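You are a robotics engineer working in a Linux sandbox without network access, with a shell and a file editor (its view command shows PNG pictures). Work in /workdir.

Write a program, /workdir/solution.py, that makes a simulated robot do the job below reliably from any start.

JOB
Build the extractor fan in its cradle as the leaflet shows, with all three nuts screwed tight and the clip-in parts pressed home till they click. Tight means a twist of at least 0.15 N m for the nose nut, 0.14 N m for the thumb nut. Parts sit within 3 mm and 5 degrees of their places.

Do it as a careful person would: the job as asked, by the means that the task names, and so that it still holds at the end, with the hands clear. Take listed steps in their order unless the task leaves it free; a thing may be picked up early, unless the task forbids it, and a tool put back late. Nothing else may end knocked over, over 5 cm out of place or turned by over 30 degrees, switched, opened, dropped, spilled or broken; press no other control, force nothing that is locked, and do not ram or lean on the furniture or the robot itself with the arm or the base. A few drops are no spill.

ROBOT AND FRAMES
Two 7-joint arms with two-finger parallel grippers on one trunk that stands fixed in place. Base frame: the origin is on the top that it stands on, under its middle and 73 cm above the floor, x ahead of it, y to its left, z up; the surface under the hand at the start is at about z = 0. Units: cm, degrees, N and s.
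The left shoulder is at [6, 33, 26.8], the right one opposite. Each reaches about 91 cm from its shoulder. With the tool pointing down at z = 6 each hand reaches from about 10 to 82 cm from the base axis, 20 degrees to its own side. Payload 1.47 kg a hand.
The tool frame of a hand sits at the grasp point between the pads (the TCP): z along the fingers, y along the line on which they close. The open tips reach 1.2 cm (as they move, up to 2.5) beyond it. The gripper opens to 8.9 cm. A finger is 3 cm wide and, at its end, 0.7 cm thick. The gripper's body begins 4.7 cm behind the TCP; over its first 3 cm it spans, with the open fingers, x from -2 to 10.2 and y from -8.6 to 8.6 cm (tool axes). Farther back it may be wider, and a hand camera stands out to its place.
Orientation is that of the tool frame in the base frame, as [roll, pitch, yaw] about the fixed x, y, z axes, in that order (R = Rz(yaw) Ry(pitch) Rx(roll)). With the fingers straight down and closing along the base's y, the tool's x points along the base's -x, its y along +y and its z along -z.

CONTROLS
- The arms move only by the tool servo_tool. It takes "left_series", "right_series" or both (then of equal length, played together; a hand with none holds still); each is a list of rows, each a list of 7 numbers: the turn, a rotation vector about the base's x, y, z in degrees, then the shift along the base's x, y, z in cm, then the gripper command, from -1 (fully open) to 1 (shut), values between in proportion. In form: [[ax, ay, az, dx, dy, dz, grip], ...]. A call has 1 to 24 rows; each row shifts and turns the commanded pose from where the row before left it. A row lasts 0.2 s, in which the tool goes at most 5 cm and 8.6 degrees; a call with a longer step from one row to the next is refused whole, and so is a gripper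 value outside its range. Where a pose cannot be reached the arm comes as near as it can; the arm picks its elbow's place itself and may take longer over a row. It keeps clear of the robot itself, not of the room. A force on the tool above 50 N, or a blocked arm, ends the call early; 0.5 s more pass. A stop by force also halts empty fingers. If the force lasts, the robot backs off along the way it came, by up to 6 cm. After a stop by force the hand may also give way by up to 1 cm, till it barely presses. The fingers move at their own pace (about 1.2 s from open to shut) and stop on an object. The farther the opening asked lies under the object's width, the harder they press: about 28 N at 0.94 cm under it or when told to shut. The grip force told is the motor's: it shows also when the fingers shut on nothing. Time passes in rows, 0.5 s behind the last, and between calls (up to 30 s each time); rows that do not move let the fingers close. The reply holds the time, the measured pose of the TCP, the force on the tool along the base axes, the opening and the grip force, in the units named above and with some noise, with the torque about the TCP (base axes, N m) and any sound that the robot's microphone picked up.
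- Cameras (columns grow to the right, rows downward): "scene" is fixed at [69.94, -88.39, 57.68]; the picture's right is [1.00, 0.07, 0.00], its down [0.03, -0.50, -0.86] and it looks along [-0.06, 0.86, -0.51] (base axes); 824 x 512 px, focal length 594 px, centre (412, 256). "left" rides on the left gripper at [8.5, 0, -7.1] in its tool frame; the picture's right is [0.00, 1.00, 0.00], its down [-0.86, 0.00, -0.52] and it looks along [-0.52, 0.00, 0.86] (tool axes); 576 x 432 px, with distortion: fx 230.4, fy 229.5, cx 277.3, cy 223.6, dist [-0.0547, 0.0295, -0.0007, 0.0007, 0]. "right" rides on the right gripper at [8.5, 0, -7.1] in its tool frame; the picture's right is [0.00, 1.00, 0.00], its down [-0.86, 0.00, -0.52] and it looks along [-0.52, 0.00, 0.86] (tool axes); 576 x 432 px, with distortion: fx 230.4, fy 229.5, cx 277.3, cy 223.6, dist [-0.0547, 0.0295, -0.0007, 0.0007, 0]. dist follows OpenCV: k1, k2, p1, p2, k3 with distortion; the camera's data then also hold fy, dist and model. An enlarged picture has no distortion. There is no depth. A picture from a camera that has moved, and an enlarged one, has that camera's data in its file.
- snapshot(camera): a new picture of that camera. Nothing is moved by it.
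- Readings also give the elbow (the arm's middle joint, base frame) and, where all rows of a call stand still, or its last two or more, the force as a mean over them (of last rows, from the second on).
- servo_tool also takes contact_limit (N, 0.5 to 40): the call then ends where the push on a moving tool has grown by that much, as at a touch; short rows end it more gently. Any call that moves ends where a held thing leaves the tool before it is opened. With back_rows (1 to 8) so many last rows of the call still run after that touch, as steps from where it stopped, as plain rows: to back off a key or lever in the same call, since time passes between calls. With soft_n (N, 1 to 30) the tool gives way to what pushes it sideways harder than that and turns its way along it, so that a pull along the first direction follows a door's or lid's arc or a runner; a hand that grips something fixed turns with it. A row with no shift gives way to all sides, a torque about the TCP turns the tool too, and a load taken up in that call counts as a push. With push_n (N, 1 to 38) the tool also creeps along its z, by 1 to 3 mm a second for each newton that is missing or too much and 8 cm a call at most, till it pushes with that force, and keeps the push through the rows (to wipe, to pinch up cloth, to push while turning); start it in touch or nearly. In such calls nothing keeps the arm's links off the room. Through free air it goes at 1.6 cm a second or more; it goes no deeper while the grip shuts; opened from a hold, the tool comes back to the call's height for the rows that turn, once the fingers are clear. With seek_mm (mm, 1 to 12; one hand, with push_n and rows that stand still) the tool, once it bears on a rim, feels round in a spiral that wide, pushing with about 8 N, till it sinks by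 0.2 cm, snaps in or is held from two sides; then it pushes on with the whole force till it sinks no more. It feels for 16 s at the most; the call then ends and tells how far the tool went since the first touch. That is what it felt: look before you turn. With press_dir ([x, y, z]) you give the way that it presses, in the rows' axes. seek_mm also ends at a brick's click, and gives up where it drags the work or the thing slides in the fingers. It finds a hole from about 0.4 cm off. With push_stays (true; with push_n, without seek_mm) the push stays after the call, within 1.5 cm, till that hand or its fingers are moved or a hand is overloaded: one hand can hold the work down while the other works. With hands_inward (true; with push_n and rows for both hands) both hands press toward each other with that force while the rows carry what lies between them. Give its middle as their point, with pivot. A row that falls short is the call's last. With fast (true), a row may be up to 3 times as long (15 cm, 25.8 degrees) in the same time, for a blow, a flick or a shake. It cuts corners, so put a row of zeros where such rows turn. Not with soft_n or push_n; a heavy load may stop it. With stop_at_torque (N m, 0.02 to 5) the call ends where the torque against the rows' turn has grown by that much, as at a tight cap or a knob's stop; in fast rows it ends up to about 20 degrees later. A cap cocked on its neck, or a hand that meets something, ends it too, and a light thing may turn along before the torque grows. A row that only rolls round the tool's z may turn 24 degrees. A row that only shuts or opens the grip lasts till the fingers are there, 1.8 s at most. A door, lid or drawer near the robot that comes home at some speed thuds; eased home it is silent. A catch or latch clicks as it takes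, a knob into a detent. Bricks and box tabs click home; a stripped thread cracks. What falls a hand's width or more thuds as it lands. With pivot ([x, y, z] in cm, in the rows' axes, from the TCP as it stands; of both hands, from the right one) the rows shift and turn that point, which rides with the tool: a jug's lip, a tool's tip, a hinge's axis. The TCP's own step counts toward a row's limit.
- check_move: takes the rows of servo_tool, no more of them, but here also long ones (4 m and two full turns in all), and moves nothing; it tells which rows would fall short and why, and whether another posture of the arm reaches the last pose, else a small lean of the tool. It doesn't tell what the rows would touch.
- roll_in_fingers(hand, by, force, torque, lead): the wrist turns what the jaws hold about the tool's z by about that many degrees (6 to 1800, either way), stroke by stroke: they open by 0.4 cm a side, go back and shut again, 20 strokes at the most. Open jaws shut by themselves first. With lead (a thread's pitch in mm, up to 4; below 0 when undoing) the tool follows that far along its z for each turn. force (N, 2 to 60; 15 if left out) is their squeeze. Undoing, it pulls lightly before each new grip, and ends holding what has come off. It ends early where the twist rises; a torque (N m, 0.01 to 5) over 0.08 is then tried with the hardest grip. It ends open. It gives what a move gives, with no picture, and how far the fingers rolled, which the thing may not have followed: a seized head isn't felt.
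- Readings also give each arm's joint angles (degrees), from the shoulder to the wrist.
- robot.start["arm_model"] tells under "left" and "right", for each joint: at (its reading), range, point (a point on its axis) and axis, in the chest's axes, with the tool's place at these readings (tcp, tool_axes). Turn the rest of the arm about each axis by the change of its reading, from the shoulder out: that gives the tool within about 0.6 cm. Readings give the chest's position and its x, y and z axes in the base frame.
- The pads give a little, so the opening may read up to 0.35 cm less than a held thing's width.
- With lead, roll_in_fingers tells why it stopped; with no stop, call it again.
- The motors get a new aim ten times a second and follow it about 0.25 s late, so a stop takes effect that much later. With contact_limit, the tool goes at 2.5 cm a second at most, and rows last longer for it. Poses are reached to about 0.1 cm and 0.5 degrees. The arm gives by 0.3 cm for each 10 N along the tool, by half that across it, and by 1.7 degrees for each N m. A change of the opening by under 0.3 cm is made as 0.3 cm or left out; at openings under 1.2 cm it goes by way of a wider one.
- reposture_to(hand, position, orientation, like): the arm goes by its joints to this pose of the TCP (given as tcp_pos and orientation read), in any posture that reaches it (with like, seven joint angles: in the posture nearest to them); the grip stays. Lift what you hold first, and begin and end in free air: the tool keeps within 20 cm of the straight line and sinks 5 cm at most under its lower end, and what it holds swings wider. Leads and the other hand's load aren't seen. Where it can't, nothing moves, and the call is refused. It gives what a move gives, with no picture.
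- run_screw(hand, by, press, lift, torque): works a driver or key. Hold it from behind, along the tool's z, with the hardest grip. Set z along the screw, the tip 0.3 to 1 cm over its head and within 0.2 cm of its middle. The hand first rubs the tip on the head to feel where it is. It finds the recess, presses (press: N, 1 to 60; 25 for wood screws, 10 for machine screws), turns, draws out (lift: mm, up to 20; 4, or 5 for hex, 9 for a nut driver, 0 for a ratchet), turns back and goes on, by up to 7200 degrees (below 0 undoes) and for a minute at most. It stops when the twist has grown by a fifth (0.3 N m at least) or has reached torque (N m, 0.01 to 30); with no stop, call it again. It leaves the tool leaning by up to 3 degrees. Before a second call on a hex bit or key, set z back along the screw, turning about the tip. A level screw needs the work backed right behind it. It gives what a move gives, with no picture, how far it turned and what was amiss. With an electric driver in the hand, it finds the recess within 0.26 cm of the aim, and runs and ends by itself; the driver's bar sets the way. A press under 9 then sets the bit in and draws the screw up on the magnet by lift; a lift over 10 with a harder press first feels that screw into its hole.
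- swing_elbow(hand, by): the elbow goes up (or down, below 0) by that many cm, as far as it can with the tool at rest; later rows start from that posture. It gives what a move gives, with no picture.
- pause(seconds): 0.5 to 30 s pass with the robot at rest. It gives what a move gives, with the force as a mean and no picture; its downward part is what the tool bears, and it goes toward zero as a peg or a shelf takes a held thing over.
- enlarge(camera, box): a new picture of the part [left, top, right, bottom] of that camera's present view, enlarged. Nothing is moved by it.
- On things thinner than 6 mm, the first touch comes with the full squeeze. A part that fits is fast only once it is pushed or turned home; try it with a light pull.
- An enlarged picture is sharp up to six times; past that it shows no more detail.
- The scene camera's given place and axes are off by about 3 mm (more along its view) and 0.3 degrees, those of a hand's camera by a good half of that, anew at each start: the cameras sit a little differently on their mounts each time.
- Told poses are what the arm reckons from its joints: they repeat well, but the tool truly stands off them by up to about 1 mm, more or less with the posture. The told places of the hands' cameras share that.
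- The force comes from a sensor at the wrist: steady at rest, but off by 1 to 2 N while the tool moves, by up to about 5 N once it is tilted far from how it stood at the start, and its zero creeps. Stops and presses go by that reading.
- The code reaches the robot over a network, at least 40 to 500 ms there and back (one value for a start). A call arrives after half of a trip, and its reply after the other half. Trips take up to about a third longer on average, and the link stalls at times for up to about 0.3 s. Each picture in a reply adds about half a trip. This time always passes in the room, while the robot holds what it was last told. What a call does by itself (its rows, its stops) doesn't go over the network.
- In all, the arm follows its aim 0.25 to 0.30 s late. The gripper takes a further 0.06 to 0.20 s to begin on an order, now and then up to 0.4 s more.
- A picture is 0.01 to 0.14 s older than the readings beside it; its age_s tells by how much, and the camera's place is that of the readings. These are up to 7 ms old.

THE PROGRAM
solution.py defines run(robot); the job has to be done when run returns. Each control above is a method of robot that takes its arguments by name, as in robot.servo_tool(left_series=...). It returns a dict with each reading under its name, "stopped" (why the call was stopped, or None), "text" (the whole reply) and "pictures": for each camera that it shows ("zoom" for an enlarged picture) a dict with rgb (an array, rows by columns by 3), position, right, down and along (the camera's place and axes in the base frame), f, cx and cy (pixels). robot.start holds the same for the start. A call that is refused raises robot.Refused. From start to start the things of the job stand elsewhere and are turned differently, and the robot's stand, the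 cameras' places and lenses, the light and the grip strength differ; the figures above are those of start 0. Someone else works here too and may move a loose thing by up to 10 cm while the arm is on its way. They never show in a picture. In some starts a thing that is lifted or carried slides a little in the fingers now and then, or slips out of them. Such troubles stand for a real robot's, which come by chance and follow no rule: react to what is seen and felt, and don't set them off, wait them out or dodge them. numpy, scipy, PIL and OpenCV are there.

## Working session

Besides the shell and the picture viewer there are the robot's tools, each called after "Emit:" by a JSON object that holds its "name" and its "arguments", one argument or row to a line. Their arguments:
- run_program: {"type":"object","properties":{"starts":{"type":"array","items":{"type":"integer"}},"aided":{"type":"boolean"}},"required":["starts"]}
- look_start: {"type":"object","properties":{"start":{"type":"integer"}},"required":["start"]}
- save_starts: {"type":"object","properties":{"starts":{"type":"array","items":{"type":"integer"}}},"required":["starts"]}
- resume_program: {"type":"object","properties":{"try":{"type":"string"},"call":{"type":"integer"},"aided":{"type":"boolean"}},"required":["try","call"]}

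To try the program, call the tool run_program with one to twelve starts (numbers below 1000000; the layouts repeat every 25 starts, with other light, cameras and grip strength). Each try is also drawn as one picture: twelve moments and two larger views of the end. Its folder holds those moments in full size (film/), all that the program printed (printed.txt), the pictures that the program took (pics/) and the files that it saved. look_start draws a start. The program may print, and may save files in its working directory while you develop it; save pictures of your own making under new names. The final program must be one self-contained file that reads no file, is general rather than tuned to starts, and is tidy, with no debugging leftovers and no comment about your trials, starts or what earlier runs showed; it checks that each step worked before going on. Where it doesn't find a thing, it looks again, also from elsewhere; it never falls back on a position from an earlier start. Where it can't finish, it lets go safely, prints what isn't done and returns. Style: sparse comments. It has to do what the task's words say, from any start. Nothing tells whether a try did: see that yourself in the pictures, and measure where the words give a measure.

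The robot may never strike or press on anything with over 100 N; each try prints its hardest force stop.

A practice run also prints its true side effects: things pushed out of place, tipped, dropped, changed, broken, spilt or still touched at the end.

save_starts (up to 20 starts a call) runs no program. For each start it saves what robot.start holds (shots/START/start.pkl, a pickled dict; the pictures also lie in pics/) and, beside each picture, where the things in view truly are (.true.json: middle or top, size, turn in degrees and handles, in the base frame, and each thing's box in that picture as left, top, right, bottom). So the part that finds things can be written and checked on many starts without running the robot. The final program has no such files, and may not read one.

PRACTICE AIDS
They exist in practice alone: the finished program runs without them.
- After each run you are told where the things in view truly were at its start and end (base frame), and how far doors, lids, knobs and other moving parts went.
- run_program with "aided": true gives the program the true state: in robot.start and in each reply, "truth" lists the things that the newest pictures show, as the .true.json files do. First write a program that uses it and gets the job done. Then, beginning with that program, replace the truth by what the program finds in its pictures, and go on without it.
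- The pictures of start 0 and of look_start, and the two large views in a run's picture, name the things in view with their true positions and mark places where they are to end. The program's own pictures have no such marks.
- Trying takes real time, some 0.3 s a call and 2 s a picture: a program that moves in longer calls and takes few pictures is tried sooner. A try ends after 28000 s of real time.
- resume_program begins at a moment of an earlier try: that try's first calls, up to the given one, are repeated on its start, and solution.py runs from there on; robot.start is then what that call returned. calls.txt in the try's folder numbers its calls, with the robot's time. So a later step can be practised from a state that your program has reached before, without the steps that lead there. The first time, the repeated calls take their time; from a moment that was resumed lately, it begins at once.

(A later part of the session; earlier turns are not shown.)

```bash
cd /workdir && cat src/i_build.py
```

```text
# ---------------------------------------------------------------- putting together

class Builder(Handler):
    def __init__(self, robot):
        super().__init__(robot)
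        self.todo = list(SEATS)

    def sight_base(self, seat, views, pose=None, depth=0.1):
        """Where this hand sees the part that bears the seat."""
        base = self.bench.base(seat)
        seen, match = fit(base.kind.shape, pose or base.pose, views, (0.3, 0.2, 0.12, 0.08, 0.06),
                          belief([0.15, 0.15, depth], [0.15, 0.15, 0.4]), self.bench.bodies(base))
        note('  base', round(match, 2), np.round((seen * seat.pose).p - (base.pose * seat.pose).p, 2), np.round(np.degrees(base.pose.step_to(seen)[3:]), 2))  # dev
        keep(views[-1], 'base', base.kind, seen, self.bench.bodies(base))  # dev
        return seen if match > 0.35 else pose or base.pose

    def insert(self, arm, seat, turned):
        """Brings the held part past the mouth of its seat, and gives its place as this hand sees it."""
        thing, base, offset = arm.held, self.bench.base(seat), seat.pose * turned

        def tool(height):
            return (seen * offset).shifted(height * Z) * arm.grasp.hold

        def height():
            return arm.pose.p[2] - tool(0).p[2]

        def inside():
            mouth = min(seat.entry, 1) - 0.14 if seat.fix == 'click' else seat.entry - 0.25
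            return height() < mouth or self.link.clicks > clicks

        def close_up():
            points = np.r_[arm.carried(thing.kind.body.corners), (seen * offset)(thing.kind.body.corners)]
            return arm.look(points, 1.0)
        seen, clicks = base.pose, self.link.clicks
        self.go(arm, self.reachable(arm, tool(seat.clear + 1.5), 0) or tool(seat.clear + 0.5))
        view = close_up()
        self.check_hold(arm, view)
        wide = arm.look(base.body.corners)
        seen = self.sight_base(seat, [wide, view])
        if PALM.at(tool(0)).clearance(self.bench.obstacles(thing)) < 0.2 or arm.solve(tool(0)) is None or \
                fingers(arm.gap).at(tool(0)).clearance(self.bench.bodies(thing)) < -0.15:
            raise Trouble(f'the {thing.kind.name} has slid too far in the jaws')
        arm.move(tool(seat.clear + 0.4), contact_limit=10)
        for attempt in range(5):
            if not arm.move(tool(seat.entry + 0.25), 0.5, contact_limit=6) and height() > seat.entry + 0.5:
                break
            arm.settle(tool(seat.entry + 0.25))
            arm.tare()
            arm.shift(-(seat.entry + 0.5) * Z, 0.15, contact_limit=4)
            note('  lowered', round(height(), 2), 'of', seat.entry, np.round((arm.pose.p - tool(0).p)[:2], 2), np.round(arm.force, 1), arm.read('wrist_torque'))  # dev
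            self.check_grip(arm)
            touch = height()
            if not inside() and seat.fix == 'click':
                for force in (5, 11):
                    if not inside():
                        self.push(arm, force)
                    if not inside() and seat.kind in LONG:
                        self.wiggle(arm)
                arm.relax()
                note('  firmer', round(height(), 2), np.round((arm.pose.p - tool(0).p)[:2], 2), np.round(arm.force, 1))  # dev
            if not inside() and attempt:
                arm.servo([STILL] * 2, push_n=10, seek_mm=1 + attempt)
                note('  sought', round(height(), 2), np.round((arm.pose.p - tool(0).p)[:2], 2), self.link.reply['stopped'])  # dev
            if inside():
                return seen * offset
            arm.shift(0.3 * Z)
            note('  lifted', round(height(), 2), np.round(arm.force, 1))  # dev
            if seat.fix == 'screw' and arm.force[2] < -2.5:
                # The thread has it already.
                arm.shift(-0.3 * Z)
                return seen * offset
            # A touch above the rim means that the part hangs lower in the jaws than believed.
            arm.grasp.hold = arm.grasp.hold.shifted(np.clip(touch - seat.entry, 0, 0.3) * Z)
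            view = close_up()
            self.check_hold(arm, view)
            seen = self.sight_base(seat, [view], seen, 0.01)
        arm.move(tool(seat.clear + 1.5))
        if seat.fix == 'screw' and thing.last_seen is not None:
            # A nut looks much the same from both ends, and this one may have landed upside down.
            arm.grasp.hold = flipped(thing.kind, arm.carried).inv() * arm.pose
        raise Trouble(f'the {thing.kind.name} does not go in')

    def push(self, arm, most):
        """From a touch, pushes down in stages till a click or this force. The arm gives sideways, which is made good."""
        start, inward, clicks = arm.pose.p, unit((arm.shoulder - arm.pose.p) * [1, 1, 0]), self.link.clicks
        for _ in range(10):
            depth, slant = min(0.5, (most - arm.force[2]) / 16), np.clip(0.1 + arm.force[2] / 25, 0.1, 0.35)
            if depth < 0.1 or self.link.clicks > clicks:
                break
            arm.shift(depth * (slant * inward - Z) + (start - arm.pose.p + arm.force / 45) * [1, 1, 0], 0.15)
            note('   pushed', most, np.round(arm.pose.p, 2), np.round(arm.force, 1), arm.read('wrist_torque'))  # dev

    def wiggle(self, arm):
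        """Works a long part to and fro under load, so that an end on the rim drops in."""
        moves = (np.r_[0, 0, 0, 0.15 * arm.pose.R[:, 0]], np.r_[0.6 * Z, 0, 0, 0])
        arm.servo([k * move for move in moves for k in (1, 1, 0, -1, -1, -1, -1, 0, 1, 1)])
        note('   wiggled', np.round(arm.pose.p, 2), np.round(arm.force, 1), arm.read('wrist_torque'))  # dev

    def press(self, arm, thing, along):
        """Presses a part home with the fingertips, that far along its y from its middle."""
        gap = 2.0 if thing.kind is HOOD else 0.0
        spot = thing.middle + along * thing.pose.R[:, 1]
        tool = Pose([*spot[:2], thing.body.corners[:, 2].max() + tip_reach(gap)], arm.pose.R)
        arm.set_gap(gap)
        arm.move(tool.shifted(1.5 * Z), contact_limit=10)
        arm.tare()
        arm.move(tool.shifted(-0.3 * Z), 0.2, contact_limit=4)
        note('  pressing', np.round(arm.pose.p - tool.p, 2))  # dev
        # A part that is jammed high up would give way with a blow under the full force.
        self.push(arm, 46 if arm.pose.p[2] < tool.p[2] + 0.7 else 20)
        arm.relax()
        note('  relaxed', np.round(arm.pose.p, 2), np.round(arm.force, 1))  # dev
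        arm.withdraw(tool.shifted(6 * Z))

    def screw(self, arm, place):
        """Runs a nut down in long strokes, then tightens it with the hardest grip."""
        height, lowest = arm.pose.p[2] - 0.05, (place * arm.grasp.hold).p[2]
        arm.shift(-0.1 * Z)
        for _ in range(22):
            rows = int((arm.sign * arm.read('joint angles')[6] + 120) // 20)
            free = arm.servo([[0, 0, -20, 0, 0, -PITCH / 18]] * rows, stop_at_torque=0.1)
            note('  stroke', rows, np.round(arm.carried.p - place.p, 2), arm.read('ft_force'), arm.read('wrist_torque'))  # dev
            self.check_grip(arm)
            if free:
                height = max(height - rows * PITCH / 18, lowest - 0.05)
            else:
                reply = self.link.call('roll_in_fingers', hand=arm.side, by=180, force=15, torque=TIGHT, lead=10 * PITCH)
                note('  roll', np.round(arm.carried.p - place.p, 2), reply['stopped'])  # dev
                if 'torque asked' in (reply['stopped'] or ''):
                    return
            arm.set_gap(arm.grasp.width + 0.8)
            arm.servo([[0, 0, 24, 0, 0, 0]] * int((120 - arm.sign * arm.read('joint angles')[6]) // 24))
            arm.settle(Pose([*place.p[:2], height], turn(Z, Pose(R=arm.pose.R @ DOWN).yaw) @ DOWN))
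            arm.set_gap(0)
        raise Trouble(f'the {arm.held.kind.name} does not get tight')

    def sight(self, arm, thing):
        """A fitted part's pose as a new picture shows it, and how well that matches."""
        view, others = arm.look(thing.body.corners, 1.0), self.bench.bodies(thing)
        starts = [thing.pose.nudged(np.r_[0, 0, 0, lean * arm.pose.R[:, 0]]) for lean in np.radians([0, 5, -5])]
        pose, match = best(fit(thing.kind.shape, start, [view], (0.3, 0.2, 0.12, 0.08), belief([0.07, 0.07, 0.15], [6, 6, 3]),
                               others, thing.pose) for start in starts)
        if match < 0.7 and thing.kind.radius < 4:
            starts = [Pose(thing.pose.p + 0.4 * Z, turn(turn(Z, yaw) @ X, lean) @ thing.pose.R)
                      for yaw, lean in product(range(0, 360, 45), (15, 30))]
            other, better = best(fit(thing.kind.shape, slide(thing.kind.shape, start, [view], 0.4, others), [view],
                                     (0.3, 0.2, 0.12, 0.08), belief([0.2, 0.2, 0.15], [10, 10, 3]), others) for start in starts)
            note('  leaning', round(match, 2), round(better, 2), show(other))  # dev
            pose, match = (other, better) if better > match + 0.2 else (pose, match)
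        note('  verify', round(match, 2), np.round(pose.p - thing.pose.p, 2), np.round(np.degrees(thing.pose.step_to(pose)[3:]) @ arm.pose.R, 1), true_state(self.link.reply, thing))  # dev
        keep(view, 'verify', thing.kind, pose, others)  # dev
        return pose, match

    def verify(self, arm, thing, proud):
        """Checks that the part stands at its place, no more than that much too high."""
        pose, match = self.sight(arm, thing)
        error = pose.p - thing.pose.p
        if match < 0.45:
            thing.forget()
        elif length(error[:2]) > 0.3 or error[2] > proud or pose.tilt > 12:
            thing.pose = pose
        else:
            return
        raise Trouble(f'the {thing.kind.name} does not sit in its place')

    def leans(self, arm, thing):
        pose, match = self.sight(arm, thing)
        return match > 0.5 and abs(np.degrees(turn_between(thing.pose.R, pose.R) @ arm.pose.R[:, 0])) > 3

    def regrip(self, arm, thing):
        """Shuts the jaws on a part in its seat once more, which sets it upright."""
        tool = thing.pose * arm.grasp.hold
        arm.set_gap(arm.grasp.width + 0.8)
        arm.move(tool.shifted(4 * Z))
        arm.tare()
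        if not arm.move(tool, 0.5, contact_limit=5) and arm.pose.p[2] > tool.p[2] + 0.4:
            arm.withdraw(tool.shifted(6 * Z))
            return False
        arm.set_gap(0)
        arm.held = thing
        return True

    def clip(self, arm, seat, place, clicks):
        """Pushes a part home in the jaws, then with the fingertips, till it has clicked and stands upright."""
        def clicked():
            return self.link.clicks > clicks
        thing = arm.held
        for attempt in range(3):
            if attempt and not clicked():
                arm.shift(0.35 * Z)
                arm.shift(-Z, 0.15, contact_limit=4)
            for force in (12, 20 if seat.kind in MARKED else 26):
                if not clicked():
                    self.push(arm, force)
                if not clicked() and seat.kind in LONG and force == 12:
                    self.wiggle(arm)
            # Opened under load, the jaws would lunge and drag the part along.
            arm.relax()
            note('  relaxed', np.round(arm.pose.p, 2), np.round(arm.force, 1))  # dev
            self.let_go(arm, 0.25).pose = place
            for along in {SLAT: [0], COVER: [0, 4, -4]}.get(seat.kind, [0, 0]):
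                if not clicked():
                    self.verify(arm, thing, seat.entry)
                    self.press(arm, thing, along)
            if seat.kind is SLAT and not clicked():
                # A slat looks the same from both edges, but only one of them clips in.
                thing.pose, thing.top_known = flipped(SLAT, thing.pose), True
                break
            if clicked() and not self.leans(arm, thing) or attempt == 2 or not self.regrip(arm, thing):
                break
        if not clicked():
            raise Trouble(f'the {thing.kind.name} has not clicked')

    def fasten(self, arm, seat, turned):
        thing, clicks = arm.held, self.link.clicks
        place = self.insert(arm, seat, turned)
        if seat.fix == 'click':
            self.clip(arm, seat, place, clicks)
        else:
            if seat.fix == 'screw':
                self.screw(arm, place)
            else:
                arm.move((place * arm.grasp.hold).shifted(-0.7 * Z), 0.15, contact_limit=8)
            self.let_go(arm, 0.25).pose = place
            self.verify(arm, thing, 0.25)
        thing.loose = False

    def mount(self, seat):
        for _ in range(10):
            things = [t for t in self.bench.things if t.kind is seat.kind and t.loose and t.pose]
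            if not things:
                raise Trouble(f'the {seat.kind.name} is not to be seen')
            goal = (self.bench.base(seat).pose * seat.pose).p
            thing = min(things, key=lambda t: (length(t.middle - goal) > 4, not t.top_known, t.pose.tilt // 10,
                                               t.middle[0] * (-1 if seat.pose.p[0] > 6 else 1)))
            self.inspect(thing)
            move = self.planner.next_move(thing, seat)
            if not move:
                if push := self.planner.shove(thing):
                    self.shove(thing, *push)
                self.planner.failed = []
                thing.forget()
                raise Trouble(f'no hand gets at the {seat.kind.name}')
            part, arm, grasp, place = move
            note(f"t={self.link.reply['time_s']:.0f}", part.kind.name, arm.side, 'slack', grasp.slack, 'lean', round(angle((part.pose * grasp.hold).R[:, 2], -Z)), '->', show(place) if isinstance(place, Pose) else place)  # dev
            if place is not None:
                self.shift_part(*move)
                continue
            turned = self.planner.seatings(arm, thing, seat, grasp)[0]
            if self.pick(arm, thing, grasp):
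                return self.fasten(arm, seat, turned)
        raise Trouble(f'the {seat.kind.name} cannot be brought to its seat')

    def empty_hands(self):
        for arm in self.arms:
            if arm.held:
                arm.set_gap(0)
                if arm.holds:
                    self.put_down_anyhow(arm)
                else:
                    self.let_go(arm, 0.6).forget()

    def build(self):
        if not self.planner:
            self.find_station()
            self.planner = Planner(self.bench, self.arms)
            self.survey()
        while self.todo:
            checkpoint(self)  # dev
            seat = self.todo[0]
            for attempt in range(10):
                try:
                    self.empty_hands()
                    self.find_missing()
                    if seat.kind is COVER:
                        self.clear_surroundings()
                    self.mount(seat)
                    break
                except Trouble as trouble:
                    note('TROUBLE', trouble)  # dev
                    if attempt == 9:
                        raise
            self.todo.pop(0)

    def clear_surroundings(self):
        """Moves aside what the fan would shield from the hands once it is taller."""
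        for thing in self.bench.things:
            if thing.loose and thing.pose and thing.kind not in (COVER, FRAME) and self.planner.hemmed_in(thing):
                if move := self.planner.aside(thing, self.planner.taken):
                    self.shift_part(*move)

    def finish(self):
        for _ in range(3):
            try:
                self.empty_hands()
                return [self.park(arm) for arm in self.arms]
            except Trouble as trouble:
                print(f'While letting go: {trouble}.')


def run(robot):
    builder = Builder(robot)
    builder = resumed(builder)  # dev
    try:
        builder.build()
    except Trouble as trouble:
        print(f'Stopped: {trouble}. Not fitted:', ', '.join(seat.kind.name for seat in builder.todo))
    finally:
        builder.finish()
```

```bash
cd /workdir && cat src/h_hand.py
```

```text
# ---------------------------------------------------------------- finding, taking and putting down

class Handler(Worker):
    def __init__(self, robot):
        super().__init__(robot)
        self.planner = None

    def side_views(self, middle, radius, way):
        for yaw in (20, 200):
            eye = middle + (1 + radius / 10) * (16 * Z + 12 * turn(Z, yaw) @ way)
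            yield self.view_from(eye, middle + CORNERS * radius * [1, 1, 0.5], margin=1)

    def locate(self, views, on_fan=False):
        """Checks the loose parts that these pictures cover, and looks in them for those that are missing."""
        bench = self.bench
        loose = [thing for thing in bench.things if thing.loose]
        for thing in loose:
            if thing.pose and (near := nearest(views, thing.middle)):
                if bench.refit(thing, thing.pose, near)[1] < 0.45:
                    thing.forget()
        for thing in loose:
            if not thing.pose:
                pose, score = bench.search(thing, views, on_fan)
                if 0.3 < score < 0.62:
                    close = list(self.side_views(pose(thing.kind.middle), thing.kind.radius + 2, Y))
                    pose, score = bench.search(thing, close, on_fan)
                thing.pose = pose if score > 0.55 else None
                note('found', thing.kind.name, 'on fan' * on_fan, round(score, 2), pose and show(pose))  # dev

    def survey(self, turned=0):
        views = [view for cell in self.cells() for view in self.scan(cell, turned)]
        if not turned:
            self.bench.find_clutter(views)
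            for arm in self.arms:
                arm.mind(self.bench.clutter)
        self.locate(views)

    def find_missing(self):
        """Looks where missing parts were last seen, then on the fan and all over the bench, and from other sides."""
        def missing():
            return [thing for thing in self.bench.things if not thing.pose]
        for thing in missing():
            if thing.last_seen is not None and not thing.pose:
                self.locate(self.scan(thing.last_seen * [1, 1, 0] + MAT_HEIGHT * Z, 60))
        for turned in (0, 90):
            if any(thing.last_seen is not None for thing in missing()):
                self.locate(list(self.side_views(self.bench.housing.pose([-2.5, 0, 2]), 9, turn(Z, turned) @ [0, 0.6, 0])), True)
            if missing():
                self.survey(turned)

    def confirm(self, thing, views):
        """Brings a loose part's pose up to date from new pictures; tells whether it lay as believed."""
        if not any(view.shows(thing.pose(thing.kind.core), self.bench.bodies(thing)).any() for view in views):
            note('  hidden')  # dev
            return True
        pose, match = self.bench.refit(thing, thing.pose, views)
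        note('  confirm', thing.kind.name, round(match, 2), round(self.bench.credible(thing, pose, views), 2), show(pose), np.round(thing.pose.step_to(pose)[:3], 2))  # dev
        if match * self.bench.credible(thing, pose, views) ** 0.5 < (0.66 if thing.kind in (FRAME, *LONG) else 0.45):
            thing.forget()
            raise Trouble(f'the {thing.kind.name} is not where it was')
        if thing.views and not thing.flat:
            both, better = self.bench.refit(thing, thing.pose, thing.views + views, (0.2, 0.12, 0.08))
            pose = both if better > 0.6 else pose
        if thing.kind in (HOOD, COVER, LENS) and not thing.top_known:
            other, better = self.bench.refit(thing, flipped(thing.kind, pose), views)
            note('  flipped', round(better, 2))  # dev
            pose = other if better > match + (0.1 if thing.last_seen is None else 0.03) else pose
            thing.top_known = abs(better - match) > 0.1
        same = length(pose(thing.kind.middle) - thing.middle) < 0.5 and angle(pose.R[2], thing.pose.R[2]) < 8
        thing.pose = pose
        if thing.kind in MARKED:
            end = sum(marked_end(thing.kind, pose, view, self.bench.bodies(thing)) for view in views)
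            note('  top', end)  # dev
            if end < 0:
                thing.pose = flipped(thing.kind, pose)
            thing.top_known |= end != 0
            return same and end >= 0
        if thing.kind is SLAT and pose.R[2, 2] < -0.1 and not thing.top_known:
            thing.pose = flipped(SLAT, pose)
        return same

    def inspect(self, thing):
        """A closer look at a part that leans, or whose top is not yet known."""
        axis, views = thing.pose.R[:, 2], []
        if thing.flat and (thing.top_known or thing.kind not in MARKED) or thing.views:
            return
        way = unit(axis * [1, 1, 0]) if abs(axis[2]) < 0.7 else Y
        for view in self.side_views(thing.middle, thing.kind.radius, way):
            views.append(view)
        self.confirm(thing, views)
        thing.views = views

    def check_grip(self, arm):
        if not arm.holds:
            raise Trouble(f'the {arm.held.kind.name} is not between the jaws')

    def take(self, arm, thing, grasp):
        """From just behind the grasp pose: closes in, shuts the jaws, and notes how the part then sits in them."""
        tool = thing.pose * grasp.hold
        arm.move(tool.shifted(-2.5 * tool.R[:, 2]), contact_limit=8)
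        if not arm.move(tool, 0.5, contact_limit=5):
            if length(arm.pose.p - tool.p) > 0.35:
                arm.shift(-4 * tool.R[:, 2])
                thing.forget()
                raise Trouble(f'the jaws met something on their way to the {thing.kind.name}')
            arm.shift(0.1 * Z)
        elif length(arm.pose.p - tool.p) > 0.12:
            arm.move(tool, contact_limit=5)
        arm.set_gap(0)
        hold, y = thing.pose.inv() * arm.pose, grasp.hold.R[:, 1]
        hold = hold.nudged(np.r_[y * (y @ (grasp.hold.p - hold.p)), np.cross(hold.R[:, 1], y)])
        arm.held, arm.grasp, thing.views = thing, Grasp(hold, grasp.width, grasp.slack), []
        note('  took', thing.kind.name, arm.side, round(arm.gap, 2), round(grasp.width, 2))  # dev
        self.check_grip(arm)

    def pick(self, arm, thing, grasp):
        # A grasp that comes to nothing is not tried again.
        self.planner.failed.append(thing.pose * grasp.hold)
        arm.set_gap(grasp.opening)
        self.go(arm, self.planner.hover(arm, thing.pose * grasp.hold))
        if not self.confirm(thing, [arm.look(thing.body.corners, 1.0)]):
            return False
        self.take(arm, thing, grasp)
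        self.planner.failed = []
        hand, others = self.hand(arm), self.bench.bodies(thing)
        way = max((Z, -arm.pose.R[:, 2]), key=lambda way: min(
            hand.at(arm.pose.shifted(k * way)).clearance(others, 0.1) for k in (1, 2.5, 4)))
        arm.shift(4 * way, 1.0, contact_limit=12)
        self.check_grip(arm)
        return True

    def check_hold(self, arm, view):
        """Fits the held part in a picture of its own hand: as it was taken, or as having slid down in the jaws."""
        self.check_grip(arm)
        thing, tool = arm.held, arm.pose
        shape, believed, axes = thing.kind.shape, tool * arm.grasp.hold.inv(), tool.R.T
        lever = tool([0, 0, 1.8]) - believed.p
        pose, match = fit(shape, slide(shape, believed, [view], 0.25, plane=axes[:2] * [[1], [0.6]]), [view], (0.15, 0.1, 0.06),
                          belief([0.01 if thing.kind is SLAT else 0.15, 0.1, 0.01], [0.5, 0.5, 0.7], tool.R, lever), anchor=believed)
        slid = []
        for spin in np.outer([0, -0.15, 0.15, -0.35, 0.35] if match < 0.6 else [0], axes[1]):
            start = believed.nudged(np.r_[np.cross(lever, spin) - 0.5 * Z, spin])
            slid.append(fit(shape, slide(shape, start, [view], 0.9, plane=np.array([0.15 * axes[1], Z])), [view], (0.3, 0.2, 0.15, 0.1, 0.06),
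                            belief([0.02, 0.1, 0.5], [1.5, 5, 1], tool.R, lever)))
        other, better = best(slid)
        step = believed.step_to(other)
        note('  hold', round(match, 2), held_step(believed, pose, tool), '| slid', round(better, 2), held_step(believed, other, tool))  # dev
        if better > match + 0.08 and (abs(step[2]) > 0.25 or np.degrees(length(step[3:])) * thing.kind.radius > 8):
            pose, match = other, better
        keep(view, 'hold', thing.kind, pose)  # dev
        if match > 0.35:
            arm.grasp.hold = pose.inv() * tool
        thing.pose = arm.carried

    def let_go(self, arm, slack):
        thing = arm.held
        thing.pose = arm.carried
        arm.set_gap(arm.grasp.width + 2 * slack)
        arm.held = None
        arm.withdraw(self.planner.hover(arm, arm.pose) or arm.pose.shifted(-4 * arm.pose.R[:, 2]))
        return thing

    def put_down(self, arm, place):
        thing, planned, taken = arm.held, place * arm.grasp.hold, self.planner.taken
        # The spot stays barred if the part cannot be put down there.
        self.planner.taken = taken + thing.kind.body.at(place)
        self.go(arm, self.reachable(arm, planned, planned.p[2] + 3) or planned)
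        self.check_hold(arm, arm.look(arm.carried(thing.kind.body.corners)))
        tool = place * arm.grasp.hold
        if arm.solve(tool) is None or PALM.at(tool).clearance(self.bench.obstacles(thing)) < 0.2:
            tool = planned
        if not arm.move(tool.shifted(0.6 * Z), contact_limit=5) and arm.pose.p[2] > tool.p[2] + 1:
            arm.shift(5 * Z)
            raise Trouble('the spot is not bare')
        arm.move(tool.shifted(-0.6 * Z), 0.15, contact_limit=3)
        note('  down', np.round(arm.pose.p - tool.p, 2))  # dev
        if length(arm.pose.p - tool.p) > 1.5:
            raise Trouble(f'the {thing.kind.name} has not come down on the mat')
        self.planner.taken = taken
        self.let_go(arm, 0.6)
        thing.pose = self.bench.levelled(thing.kind, thing.pose, 35) or thing.pose
        self.confirm(thing, [arm.look(thing.body.corners, 1.0)])

    def put_down_anyhow(self, arm):
        thing = arm.held
        thing.pose = arm.carried
        for side in (Z, rest_side(thing.kind, thing.pose.R[2])):
            for place in self.planner.places(arm, thing, arm.grasp, side):
                return self.put_down(arm, place)
        upright = turn(Z, 150 * arm.sign) @ DOWN @ arm.grasp.hold.R.T
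        return self.put_down(arm, self.bench.lowered(thing.kind, centred(thing.kind, next(self.planner.spots(thing)), upright)))

    def shift_part(self, thing, arm, grasp, place):
        if self.pick(arm, thing, grasp):
            self.put_down(arm, place)

    def shove(self, thing, arm, tool, shift):
        back = -4 * tool.R[:, 2]
        arm.set_gap(0)
        self.go(arm, tool.shifted(back))
        if arm.move(tool, 0.5, contact_limit=5):
            arm.shift(shift, 0.5, contact_limit=8)
            note('  shoved', np.round(arm.pose.p - tool.p, 1), 'of', np.round(shift, 1))  # dev
            thing.pose = thing.pose.shifted(arm.pose.p - tool.p)
            arm.shift(-0.5 * unit(shift))
        arm.shift(back, contact_limit=8)
```

```bash
cd /workdir && cat src/g_plan.py
```

```text
# ---------------------------------------------------------------- grasps and places

class Grasp:
    """hold: the tool's pose in the part's frame. slack: how far each jaw stands off the part before and after."""

    def __init__(self, hold, width, slack=0.5):
        self.hold, self.width, self.slack = hold, width, slack

    @property
    def opening(self):
        return self.width + 2 * self.slack


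def grasp_at(tip, y, z, width):
    return Grasp(Pose(tip - z * tip_reach(width), np.c_[np.cross(y, z), y, z]), width)


def closings(kind, up):
    """The handles, each with a nearly level direction for the jaws and its width that way."""
    for handle, axes in kind.handles:
        ways = [sign * EYE[i] for i in axes for sign in (1, -1)]
        if kind.round:
            level = unit(np.cross(up + 1e-6 * X, Z))
            ways = [way for way in ways if way[2]] + [turn(Z, a) @ level for a in range(0, 360, 20)]
        yield from ((handle, way, 2 * handle.half[0] @ way ** 2) for way in ways if abs(way @ up) < 0.5)


def fitting_grasps(kind):
    narrowest = min(width for _, _, width in closings(kind, Z))
    return [grasp_at(handle.mid[0] * [1, 1, 0] + kind.tips * Z, y, -Z, width)
            for handle, y, width in closings(kind, Z) if width < narrowest + 1 and (kind is FRAME or not handle.mid[0, 1])]


@lru_cache(None)
def moving_grasps(kind, up, new_up):
    """Grasps that take a part lying with one side up and can put it down with another side up, the best first."""
    ups, found = unit(np.array([up, new_up])), []
    floors = (kind.body.corners @ ups.T).min(0) + 0.17
    for handle, y, width in closings(kind, ups[0]):
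        a = X if abs(y[2]) > 0.5 else Z
        b = np.cross(y, a)
        ha, hb = handle.half[0] @ a ** 2, 0.4 if kind.round and a is Z else handle.half[0] @ b ** 2
        u, v = np.mgrid[-0.9:0.91:0.2, -0.9:0.91:0.2].reshape(2, -1, 1)
        face = handle.mid[0] + u * ha * a + v * hb * b
        for tilt in range(-55, 56, 5):
            z = turn(y, tilt) @ unit((ups[0] @ y) * y - ups[0])
            x = np.cross(y, z)
            if (ups @ x).min() < -0.6 or (ups @ z).max() > -0.55 or abs(ups[1] @ y) > 0.3:
                continue
            edge = np.abs(ups @ x) * 1.55 + np.abs(ups @ y) * (width / 2 + 1.2)
            for shift, back in product((0, -0.5, 0.5, -1, 1, -1.5, 1.5, -1.9, 1.9), (0, 0.3, 0.7)):
                start = handle.mid[0] + shift * x
                depth = min(((ups @ start - edge - floors) / -(ups @ z)).min(), ((face - start) @ z).max(), 1.2) - back
                pad = (np.abs((face - start) @ x) < 1.5) & ((face - start) @ z < depth)
                area = pad.mean() * 4 * ha * hb
                grasp = grasp_at(start + depth * z, y, z, width)
                if area > min(0.5, 2 * ha * hb) and (kind.radius < 4 or PALM.at(grasp.hold).clearance(kind.body) > 0.05):
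                    lean = sum(angle(z, -way) for way in ups) + 15 * max(0, -(ups @ x).min())
                    off_middle = 12 * abs(shift) + 10 * abs(handle.mid[0, 1]) * (kind is SLAT)
                    found.append((lean + 40 / min(area, 4) + off_middle + 10 * back + 3 * width, grasp))
    return [grasp for _, grasp in sorted(found, key=lambda f: f[0])]


def skew_grasps(kind, up):
    """Grasps across a small part's corners. The jaws turn it square as they shut."""
    corners = kind.body.corners - kind.middle
    for tilt, shift, yaw in product((0, 15, -15), (0, 0.6, -0.6), range(0, 360, 15)):
        y = turn(up, yaw) @ unit(np.cross(up, X + Y + Z))
        z, width = turn(y, tilt) @ -up, np.ptp(corners @ y)
        tip = kind.middle + ((corners @ up).min() + 0.3 + abs(tilt) / 36) * up + shift * np.cross(y, z)
        if width < 6.5 and kind not in LONG + SQUAT:
            yield grasp_at(tip, y, z, width)


def rest_side(kind, up):
    """The side that is up when the part has settled from this lean."""
    if kind.round and abs(up[2]) < 0.7:
        return unit(up * [1, 1, 0])
    return np.where(np.abs(up) == np.abs(up).max(), np.sign(up), 0)


def key(v):
    return tuple(np.round(v, 2) + 0.0)


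def some(options):
    """The first few, and then a sample of the rest."""
    return chain(islice(options, 4), islice(options, 0, 64, 8))


class Planner:
    def __init__(self, bench, arms):
        self.bench, self.arms = bench, arms
        self.margin, self.failed = 0.2, []
        self.taken = Blocks.spanning((-13, 8, -8, 8, 0, 5.3), *[span(1, 1, 0, 6.3, x, y) for x, y in STUDS]).at(bench.housing.pose)

    def scene(self, *without):
        return self.bench.obstacles(*without) + self.bench.bodies(*without).grown(self.margin)

    def hover(self, arm, tool):
        """A pose behind this one, from which the part can be looked at and approached."""
        poses = (tool.shifted(-back * tool.R[:, 2]) for back in (7, 5, 3.5))
        return next((pose for pose in poses if arm.solve(pose) is not None), None)

    def workable(self, arm, kind, pose, grasp, scene, slacks=(0.6, 0.3)):
        """The grasp with as much slack as there is room for, or None where the arm cannot hold the part so."""
        tool = pose * grasp.hold
        if length(tool([0, 0, -24.5]) - arm.shoulder) > 73 or PALM.at(tool).clearance(scene) < 0.5:
            return None
        for slack in slacks:
            jaws = fingers(grasp.width + 2 * slack)
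            if (jaws + fingers(grasp.width)).at(tool).clearance(scene) > 0.05 and \
                    (jaws + PALM).at(grasp.hold).clearance(kind.body) > 0.05:
                q = arm.solve(tool)
                if q is not None and self.hover(arm, tool) and arm.forearm(q).clearance(scene) > 1:
                    return Grasp(grasp.hold, grasp.width, slack)
                return None
        return None

    def seatings(self, arm, thing, seat, grasp):
        """The turns about its axis at which this arm can put the part on its seat, the handiest first."""
        scene, place, found = self.bench.obstacles(thing), self.bench.base(seat).pose * seat.pose, []
        for yaw in range(0, 360, 30 if seat.kind.round else seat.kind.spin):
            turned = Pose(R=turn(Z, yaw))
            if self.workable(arm, seat.kind, place * turned, grasp, scene, [0.25]):
                found.append((abs(arm.solve(place * turned * grasp.hold)[6]), turned))
        return [turned for _, turned in sorted(found, key=lambda f: f[0])]

    def picks(self, kind, pose, grasps, scene):
        arms = sorted(self.arms, key=lambda arm: length(pose.p - arm.shoulder))
        for slack, grasp, arm in product((0.6, 0.3), grasps, arms):
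            if (roomy := self.workable(arm, kind, pose, grasp, scene, [slack])) and \
                    all(length((pose * grasp.hold).step_to(tool)) > 0.45 for tool in self.failed):
                yield arm, roomy

    def onward(self, thing, pose, seat, scene):
        """Picks that bring the part nearer its seat, each with the side that is up after it; None for the seat itself."""
        kind, up = thing.kind, pose.R[2]
        if up[2] > 0.997:
            for arm, grasp in self.picks(kind, pose, fitting_grasps(kind), scene):
                if self.seatings(arm, thing, seat, grasp):
                    yield arm, grasp, None
        else:
            # A long part on its side is too long to be taken by its ends, so it is stood on one of them first.
            sides = [Y, -Y, X, -X] if up[2] < -0.5 else [Y, -Y] if kind in LONG and abs(up[0]) > 0.7 else [Z]
            # A finger is too wide to turn a squat part all the way, so that is put down leaning and settles by itself.
            for lean, side in product((0, 15, 24) if kind in SQUAT else (0,), sides):
                side = turn(unit(np.cross(side, up)), min(lean, angle(side, up))) @ side
                grasps = moving_grasps(kind, key(up), key(side))[:150]
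                yield from ((arm, grasp, side) for arm, grasp in self.picks(kind, pose, grasps, scene))

    def spots(self, thing):
        """Bare places on the mat, the roomy and near ones first."""
        bench, size = self.bench, 2.5 if thing.kind in (MOTOR, *LONG) else thing.kind.radius
        grid = bench.mat.pose(np.mgrid[-14:14.1:1.0, -40:40.1:1.0, 0:1].reshape(3, -1).T)
        others = bench.bodies(thing) + self.taken
        room = np.minimum(others.distance(grid).min(1), others.distance(grid + 5.8 * Z).min(1)) - size
        room[length(grid - next((t.middle for t in bench.things if t.kind is FRAME and t.pose), 0)) < 9] = -9
        cost = 0.12 * length(grid - thing.middle) + 0.15 * np.abs(grid[:, 0] - 48) - np.minimum(room, 7)
        cost[(room < 0.5 - 0.3 * size) | (bench.off_mat(grid).max(1) > -min(size + 1.5, 8.5))] = np.inf
        for _ in range(25):
            i = cost.argmin()
            if cost[i] == np.inf:
                return
            yield grid[i]
            cost[length(grid - grid[i]) < 5] = np.inf

    def places(self, arm, thing, grasp, side):
        """Poses on the mat, with that side up, at which this arm can put the part down."""
        kind, scene = thing.kind, self.scene(thing) + self.taken
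        bodies = self.bench.bodies(thing) + self.taken
        level = turn(unit(np.cross(side + 1e-6 * X, Z)), angle(side, Z))
        now = Pose(R=thing.pose.R @ level.T).yaw
        for spot in self.spots(thing):
            for yaw in sorted(range(-180, 180, 30), key=abs):
                pose = self.bench.lowered(kind, centred(kind, spot, turn(Z, now + yaw) @ level))
                body = kind.body.at(pose)
                if self.bench.off_mat(body.corners).max() < -0.3 and body.clearance(bodies) > 1 and \
                        self.workable(arm, kind, pose, grasp, scene, [0.6]):
                    yield pose

    def relocations(self, thing, scene):
        up = thing.pose.R[2]
        side = rest_side(thing.kind, up)
        for grasps in (moving_grasps(thing.kind, key(up), key(side)), list(skew_grasps(thing.kind, up))):
            yield from ((arm, grasp, side) for arm, grasp in self.picks(thing.kind, thing.pose, grasps, scene))

    def hemmed_in(self, thing):
        """Whether the finished fan would keep the hands from this part."""
        return thing.body.clearance(self.taken, 12) < 12 and not any(self.relocations(thing, self.scene(thing) + self.taken))

    def aside(self, thing, away_from):
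        for arm, grasp, side in islice(self.relocations(thing, self.scene(thing)), 4):
            for place in self.places(arm, thing, grasp, side):
                if thing.kind.body.at(place).clearance(away_from, 9) > 7:
                    return thing, arm, grasp, place
        return None

    def advance(self, thing, pose, seat, scene):
        """(arm, grasp, place) for a move from this pose to the seat, or to a place from which the part gets on."""
        for arm, grasp, side in some(self.onward(thing, pose, seat, scene)):
            if side is None:
                return arm, grasp, None
            for place in islice(self.places(arm, thing, grasp, side), 40):
                if any(self.onward(thing, self.bench.levelled(thing.kind, place, 35) or place, seat, scene)):
                    return arm, grasp, place
        return None

    def next_move(self, thing, seat):
        """(part, arm, grasp, place); a place of None is the seat. The part may be a neighbour that is in the way."""
        for self.margin in (0.25, 0.05):
            scene = self.scene(thing)
            if move := self.advance(thing, thing.pose, seat, scene):
                return thing, *move
            for arm, grasp, side in some(self.relocations(thing, scene)):
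                for place in islice(self.places(arm, thing, grasp, side), 60):
                    if self.advance(thing, place, seat, scene):
                        return thing, arm, grasp, place
            gaps = {t: t.body.clearance(thing.body, 6) for t in self.bench.things if t.loose and t.pose and t is not thing}
            near = sorted((t for t in gaps if gaps[t] < 6), key=gaps.get)
            for group in [[t] for t in near[:3]] + [near]:
                if any(self.relocations(thing, self.scene(thing, *group))):
                    for other in group:
                        if move := self.aside(other, thing.body):
                            return move
        return None

    def pushers(self, thing, way, far):
        """Arms, and poses from which their shut fingers can push the part that far along the way."""
        scene, body, jaws = self.scene(thing), thing.body, fingers(0)
        floor = max(body.corners[:, 2].min(), self.bench.ground(thing.middle, 6))
        level = np.c_[np.cross(Z, way), way, -Z]
        leans = [EYE] + [turn(turn(Z, yaw) @ way, lean) for lean in (7, 15, 25, 35) for yaw in range(0, 360, 90)]
        for lean, across, spin in product(leans, (0, 0.5, -0.5, 1, -1), range(0, 360, 90)):
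            tool = Pose(R=lean @ level @ turn(Z, spin))
            tips = thing.middle + across * level[:, 0] - (thing.kind.radius + 2.5) * way
            tool.p = np.r_[(tips - tool([0, 0, tip_reach(0)]))[:2], floor + 0.25 - jaws.at(tool).corners[:, 2].min()]
            while (room := jaws.at(tool).clearance(body)) > 0.6 and (thing.middle - tool.p) @ way > 0:
                tool = tool.shifted((room - 0.5) * way)
            path = [tool.shifted(k * way) for k in np.linspace(0, far + 0.5, 5)] + [tool.shifted(-4 * tool.R[:, 2])]
            if jaws.at(tool.shifted(1.3 * way)).clearance(body) < -0.4 and \
                    all(jaws.at(p).clearance(scene) > 0.05 and PALM.at(p).clearance(scene + body) > 0.5 for p in path):
                yield from ((arm, tool) for arm in self.arms if all(arm.solve(p) is not None for p in path)
                            and arm.forearm(arm.solve(tool)).clearance(scene) > 1)

    def shove(self, thing):
        """(arm, tool, shift) that pushes a part out to where the jaws get round it."""
        scene, bodies, up = self.scene(thing), self.bench.bodies(thing) + self.bench.clutter, thing.pose.R[2]
        along = unit(thing.pose.R[:, 1 if abs(up[1]) < 0.7 else 0] * [1, 1, 0])
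        grasps = moving_grasps(thing.kind, key(up), key(rest_side(thing.kind, up)))
        room = min(thing.body.clearance(bodies), 0) - 0.3
        for far, yaw in product((4, 7, 10, 13), (90, 270, 0, 180, 20, 340, 160, 200, 45, 135, 225, 315)):
            way = turn(Z, yaw) @ along
            if self.bench.off_mat(thing.middle + far * way).max() < 0 and \
                    all(thing.body.at(Pose(k * way)).clearance(bodies) > room for k in range(1, far + 1)) and \
                    any(self.picks(thing.kind, thing.pose.shifted((far - 1) * way), grasps[::len(grasps) // 100 + 1], scene)):
                for arm, tool in self.pushers(thing, way, far):
                    return arm, tool, (far + 0.5) * way
        return None
```

```bash
cd /workdir && cat src/e_arm.py src/f_job.py
```

```text
# ---------------------------------------------------------------- the arms

class Trouble(Exception):
    """A step didn't go as expected; the job looks again and tries anew."""


class Link:
    """The robot, its latest readings, and a count of the parts that it has heard click in and not pop out."""

    def __init__(self, robot):
        self.robot, self.reply, self.clicks = robot, robot.start, 0

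    def call(self, name, **arguments):
        try:
            self.reply = {**self.reply, **getattr(self.robot, name)(**arguments)}
        except self.robot.Refused as reason:
            raise Trouble(f'{name} was refused: {reason}') from None
        heard = [line for line in self.reply['text'].splitlines() if line.startswith('heard')]
        self.clicks += any('snap' in line or 'click' in line for line in heard) - any('pop' in line for line in heard)
        note_call(name, arguments, self.reply, heard)  # dev
        return self.reply


def tip_reach(gap):
    return np.sqrt(5.5 ** 2 - (gap / 2 - 0.93) ** 2) - 3.03


def fingers(gap):
    g, tip = gap / 2, tip_reach(gap)
    return Blocks.spanning((-1.55, 1.55, g, g + 0.65, tip - 3.9, tip), (-0.8, 0.8, g, g + 1.15, tip - 3.9, tip - 1.3),
                           (-1.55, 1.55, g, g + 1.6, tip - 5.3, tip - 3.9),
                           (-1.5, 1.5, g, g + 3.4, tip - 8, tip - 5.3)).around(0, 180)


PALM = Blocks.spanning((-2.3, 2.3, -5.5, 5.5, -8, -4.5), (-4.2, 4.2, -5.5, 5.5, -18, -7.5), (-8, -4, -4, 4, -16, -8.6),
                       (2, 11.2, -3.2, 3.2, -11, -5.1), (-5.5, 5.5, -5.5, 5.5, -30, -18))
STILL = np.zeros(6)


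class Arm:
    def __init__(self, link, side):
        self.link, self.side, self.sign = link, side, 1 if side == 'left' else -1
        start = link.robot.start
        model, chest = start['arm_model'][side], np.array(start['chest position'])
        self.home, self.axes = np.array(model['at']), unit(np.array(model['axis']))
        self.pivots = np.array(model['point']) + chest
        self.zero = Pose(model['tcp'] + chest, Rotation.from_matrix(np.transpose(model['tool_axes'])).as_matrix())
        self.shoulder = self.pivots[0]
        self.offset, self.skew, self.unloaded = np.zeros(3), Pose(), np.zeros(3)
        self.lens = View(start['pictures'][side])
        self.mount = self.pose.inv() * self.lens.cam
        self.command, self.clutter, self.solved = -1.0, Blocks(), {}
        self.held = self.grasp = None
        self.aim = self.pose.p

    def read(self, key):
        return np.array(self.link.reply[f'{self.side}_{key}'], float)

    @property
    def pose(self):
        R = Rotation.from_euler('xyz', self.read('orientation'), degrees=True).as_matrix()
        return Pose(self.read('tcp_pos') + self.offset, R)

    @property
    def gap(self):
        return float(self.read('finger_gap'))

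    @property
    def force(self):
        return self.read('ft_force') - self.unloaded

    def tare(self):
        self.unloaded, self.aim = self.read('ft_force'), self.pose.p

    def relax(self):
        """Takes back what the arm has given way by since the tare."""
        self.shift(self.pose.p - self.aim, 0.6)

    @property
    def holds(self):
        return abs(self.gap + 0.1 - self.grasp.width) < 0.35

    @property
    def carried(self):
        """The pose of the part in the jaws."""
        return self.pose * self.grasp.hold.inv()

    def forward(self, q):
        """The tool's pose, and each joint's place and axis."""
        R, p, pivots, axes = EYE, 0, [], []
        for pivot, axis, spin in zip(self.pivots, self.axes,
                                     Rotation.from_rotvec(self.axes * np.radians(q - self.home)[:, None]).as_matrix()):
            pivots.append(R @ pivot + p)
            axes.append(R @ axis)
            R = R @ spin
            p = pivots[-1] - R @ pivot
        return Pose(p, R) * self.zero, np.array(pivots), np.array(axes)

    def solve(self, pose):
        """Joint angles with the elbow up, or None where the pose is not within easy reach."""
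        key = np.round(np.r_[pose.p, 20 * pose.R.ravel()], 1).tobytes()
        if key not in self.solved:
            found = []
            for swivel in (0, -15, -30):
                if found and found[-1][1] > 2.4 or (q := self.posture(pose, swivel)) is None:
                    break
                found.append((q, self.shoulder_room(q)))
            q, room = best(found)
            self.solved[key] = q if room > 1.7 else None
        return self.solved[key]

    def posture(self, pose, swivel):
        wrist = pose([0, 0, -24.5]) - self.shoulder
        if length(wrist) > 73:
            return None
        bearing = -self.sign * np.degrees(np.arctan2(wrist[1], wrist[0]))
        q = np.array([bearing, 15, swivel, 95, 0, 70, wrap(bearing - 180 + self.sign * Pose(R=pose.R @ DOWN).yaw)])
        free = [0, 1, 3, 4, 5, 6]
        for _ in range(16):
            now, pivots, axes = self.forward(q)
            error = now.step_to(pose) / [30, 30, 30, 1, 1, 1]
            if np.abs(error).max() < 1e-3:
                q[6] = wrap(q[6])
                easy = 34 < q[3] < 167 and abs(q[4]) < 110 and 15 < q[5] < 160 and abs(q[6]) < 150 and abs(q[1]) < 100
                return q if easy else None
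            J = np.c_[np.cross(axes, now.p - pivots) / 30, axes].T[:, free]
            step = np.degrees(np.linalg.solve(J.T @ J + 1e-3 * np.eye(6), J.T @ error))
            q[free] += step * min(1, 25 / np.abs(step).max())
        return None

    def mind(self, clutter):
        self.clutter, self.solved = clutter, {}

    def shoulder_room(self, q):
        """How far the upper arm, which bulges inward at the shoulder, stays from the clutter."""
        _, pivots, axes = self.forward(q)
        along, inward = unit(pivots[2] - pivots[1]), -self.sign * axes[1]
        core = [pivots[1] + a * along + b * inward for a, b in product(range(0, 17, 2), (0, 4.5, 8.5))]
        return self.clutter.distance(np.array(core)).min(initial=99) - 4.5

    def forearm(self, q):
        elbow, wrist = self.forward(q)[1][3:5]
        along = unit(wrist - elbow)
        across = unit(np.cross(along, Z))
        return Blocks((elbow + wrist) / 2, [length(wrist - elbow) / 2 + 5, 6, 6], [along, across, np.cross(along, across)])

    def servo(self, rows, **options):
        """Plays rows of (turn, shift); tells whether they ran to their end."""
        rows = [[float(v) for v in row] + [self.command] for row in rows]
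        for i in range(0, len(rows), 24):
            if self.link.call('servo_tool', **{f'{self.side}_series': rows[i:i + 24]}, **options)['stopped']:
                self.aim = self.pose.p
                return False
        self.aim = self.pose.p if 'push_n' in options else self.aim + np.sum(rows, 0)[3:6]
        return True

    def move(self, pose, step=3.0, **options):
        shift, rotation = pose.p - self.pose.p, np.degrees(turn_between(self.pose.R, pose.R))
        n = int(np.ceil(max(length(shift) / step, length(rotation) / 7, 1e-6)))
        return self.servo([np.r_[rotation, shift] / n] * n, **options)

    def shift(self, by, step=3.0, **options):
        return self.move(self.pose.shifted(by), step, **options)

    def withdraw(self, pose):
        """Backs out of a contact, which the robot may take for a loss of what it held and stop at."""
        any(self.move(pose, 1.5) for _ in range(3))

    def settle(self, pose):
        for _ in range(5):
            error = self.pose.step_to(pose)
            if length(error[:2]) < 0.035 and abs(error[2]) < 0.08 and np.degrees(length(error[3:])) < 0.3:
                return
            self.move(pose, contact_limit=8)

    def swing(self, pose, q, splits=3):
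        """Goes straight by the joints. Where that strays far from the tool's straight line, the robot would choose a
        way of its own, blind to the room; such a move is made in legs."""
        way = np.linspace(self.read('joint angles'), q, 9)
        path = np.array([self.forward(k)[0].p for k in way])
        stray, dip = length(path - np.linspace(path[0], path[-1], 9)).max(), path[[0, -1], 2].min() - path[:, 2].min()
        if stray < 15 and dip < 3 or not splits:
            angles = Rotation.from_matrix(pose.R).as_euler('xyz', degrees=True)
            try:
                return not self.link.call('reposture_to', hand=self.side, position=(pose.p - self.offset).tolist(),
                                          orientation=angles.tolist(), like=q.tolist())['stopped']
            except Trouble:
                note('refused', show(pose), round(stray), round(dip), sys.exc_info()[1])  # dev
                if not splits:
                    raise
        return self.swing(self.forward(way[4])[0], way[4], splits - 1) and self.swing(pose, q, splits - 1)

    def set_gap(self, gap):
        self.command = float(np.clip(1 - gap / 4.44, -1, 1))
        self.servo([STILL])

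    def look(self, points, margin=0.5):
        """An enlarged picture that holds these points."""
        self.lens.cam, size = self.pose * self.mount, self.lens.size
        points = np.atleast_2d(points)
        uv = self.lens.project(points)
        pad = margin * self.lens.f[0] / max(self.lens.cam.local(points)[:, 2].min(), 5)
        low, high = np.clip(uv.min(0) - pad, 0, size), np.clip(uv.max(0) + pad, 0, size)
        half = size / 2 * np.clip(((high - low) / size).max(), 1 / 6, 1)
        middle = np.clip((low + high) / 2, half, size - half)
        frame = [int(round(v)) for v in np.r_[middle - half, middle + half]]
        picture = self.link.call('enlarge', camera=self.side, box=frame)['pictures']['zoom']
        view = View(picture, (fingers(self.gap) + PALM[:1]).at(self.pose))
        view.cam = (view.cam * self.skew).shifted(self.offset)
        return view

    def viewpoints(self, target, eye):
        """Tool poses that put the camera at the eye with the target in free view, the most upright first."""
        sight, poses = unit(target - eye), []
        for yaw, slant in product(range(0, 360, 20), (12, 25)):
            y = unit(np.cross(sight, turn(Z, yaw) @ X))
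            z = turn(y, slant) @ sight
            R = np.c_[np.cross(y, z), y, z]
            cost = angle(z, -Z) + slant + 12 * abs(y[0]) + 0.06 * abs(wrap(yaw))
            poses.append((cost, Pose(eye - R @ self.mount.p, R)))
        return [pose for _, pose in sorted(poses, key=lambda c: c[0])]


# ---------------------------------------------------------------- getting about and looking

def square(middle, hx, hy):
    return middle + CORNERS[::2] * [hx, hy, 0]


class Worker:
    def __init__(self, robot):
        self.link, self.bench = Link(robot), Bench()
        self.arms = [Arm(self.link, side) for side in ('left', 'right')]
        self.care = {}

    def other(self, arm):
        return self.arms[arm is self.arms[0]]

    def arms_for(self, point):
        return sorted(self.arms, key=lambda arm: length(point - arm.shoulder))

    def hand(self, arm):
        """The hand with what it holds, in the tool's frame."""
        blocks = fingers(arm.gap) + PALM
        return blocks + arm.held.kind.body.at(arm.grasp.hold.inv()) if arm.held else blocks

    def reachable(self, arm, pose, height):
        """The pose raised to a height, and drawn toward the shoulder as far as that needs."""
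        inward = unit((arm.shoulder - pose.p) * [1, 1, 0])
        raised = (pose.shifted(max(height - pose.p[2], 0) * Z + k * inward) for k in range(0, 14, 2))
        return next((p for p in raised if arm.solve(p) is not None), None)

    def travel(self, arm, goal):
        """From free air to free air, as low as the way allows."""
        if goal is None or arm.solve(goal) is None:
            raise Trouble(f'the {arm.side} arm does not reach that far')
        obstacles, hand, now = self.bench.obstacles(arm.held), self.hand(arm), arm.pose

        def room(poses):
            return min(hand.at(pose).clearance(obstacles, 3.0) for pose in poses)

        def line(a, b):
            return [a.nudged(a.step_to(b) * k) for k in np.linspace(0, 1, 8)]
        joints, enough = arm.read('joint angles'), min(2.5, room([now, goal])) * 0.7 - 0.05
        change = np.abs(joints - arm.solve(goal))
        if length(goal.p - now.p) < 15 and change.max() < 35 and change[2] < 12 and room(line(now, goal)) >= enough:
            arrived = arm.move(goal, **self.care)
        else:
            for height in (0, 12, 16, 20, 24, 28, 33, 38):
                a = now if now.p[2] >= height else self.reachable(arm, now, height) or now.shifted((height - now.p[2]) * Z)
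                b = goal if goal.p[2] > height - 0.5 else self.reachable(arm, goal, height) or goal
                first = joints if a is now or arm.solve(a) is None else arm.solve(a)
                if room(arm.forward(q)[0] for q in np.linspace(first, arm.solve(b), 20)) > 2.5:
                    break
            over = self.reachable(arm, goal, goal.p[2] + 3.5) or goal
            arrived = ((a is now or arm.move(a, **self.care)) and arm.swing(b, arm.solve(b))
                       and (over.p[2] > b.p[2] - 0.1 or arm.move(over, 2.5, **self.care))
                       and (b is goal or arm.move(goal, contact_limit=15)))
        if not arrived or length(arm.pose.p - goal.p) > 1:
            if 'held thing' not in str(self.link.reply['stopped']):
                # The room is not as believed, so the arms feel their way from here on.
                self.care = {'contact_limit': 15}
                arm.shift(4 * Z, **self.care)
            raise Trouble(f'the {arm.side} arm was stopped on its way')

    def park(self, arm):
        rest = Pose([34, 50 * arm.sign, 34], turn(Z, 130 * arm.sign) @ DOWN)
        if length(arm.pose.p - rest.p) > 3:
            self.travel(arm, rest)

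    def go(self, arm, goal):
        self.park(self.other(arm))
        self.travel(arm, goal)

    def view_from(self, eye, points, margin):
        target = np.atleast_2d(points).mean(0)
        obstacles = self.bench.obstacles()
        for spin, nearer in product((0, 30, -30, 60, -60), (0, 0.15, 0.3)):
            for arm in self.arms_for(target):
                place = target + turn(Z, spin) @ (eye - target)
                for pose in arm.viewpoints(target, place + nearer * (arm.shoulder - place) * [1, 1, 0]):
                    q = arm.solve(pose)
                    if q is not None and (self.hand(arm).at(pose) + arm.forearm(q)).clearance(obstacles, 3) > 2.5:
                        self.go(arm, pose)
                        return arm.look(points, margin)
        raise Trouble('no place to look from')

    def find_station(self):
        """Finds the housing, and sets each hand's camera and reckoning by it."""
        bench, views = self.bench, [View(self.link.robot.start['pictures'][arm.side]) for arm in self.arms]
        pose, match = bench.find_housing(views)
        for arm, yaw in product(self.arms, (90, 180)):
            if match < 0.5:
                above = Pose([45, 12 * arm.sign, 36], turn(Z, yaw * arm.sign) @ DOWN)
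                arm.swing(above, arm.solve(above))
                pose, match = bench.find_housing([View(self.link.call('snapshot', camera=arm.side)['pictures'][arm.side])])
        if match < 0.5:
            raise Trouble('the housing is not to be seen')
        bench.housing.pose, bench.mat.pose = pose, pose * MAT_UNDER_HOUSING
        found = []
        for arm in self.arms:
            views = []
            for yaw, lean, distance in ((45, 0, 30), (110, 0, 19.5), (160, 15, 30), (270, -10, 30)):
                R = turn(Z, arm.sign * yaw) @ turn(Y, lean) @ DOWN
                eye = pose([-2.5, 0, 0]) - distance * R @ turn(Y, -20) @ Z
                self.go(arm, self.reachable(arm, Pose(eye - R @ arm.mount.p, R), 0))
                views.append(arm.look(pose(square(-2.5 * X, 10.5, 8))))
            seen, arm.skew = fit_camera(pose, views, Blocks())
            if fit(HOUSING.shape, seen, views, [0.08], belief(0.01, 0.01))[1] < 0.6:
                raise Trouble('the pictures of the housing disagree')
            found.append(seen)
        pose = found[0].nudged(found[0].step_to(found[1]) / 2)
        bench.housing.pose = Pose(pose.p, turn(Z, pose.yaw))
        bench.mat.pose = bench.housing.pose * MAT_UNDER_HOUSING
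        for arm, seen in zip(self.arms, found):
            arm.offset = pose.p - seen.p

    def scan(self, middle, turned=0):
        """Two pictures of a patch of the bench, from different sides."""
        ways = [turn(Z, turned) @ [k * 10, k * 4, 0] + 35 * Z for k in (1, -1)]
        return [self.view_from(middle + way, square(middle, 12.5, 17), margin=0) for way in ways]

    def cells(self):
        return [self.bench.mat.pose([x, y, 0]) for x, y in ((-13, -31), (10, -31), (10, 0), (-13, 0), (-13, 31), (10, 31))]
```

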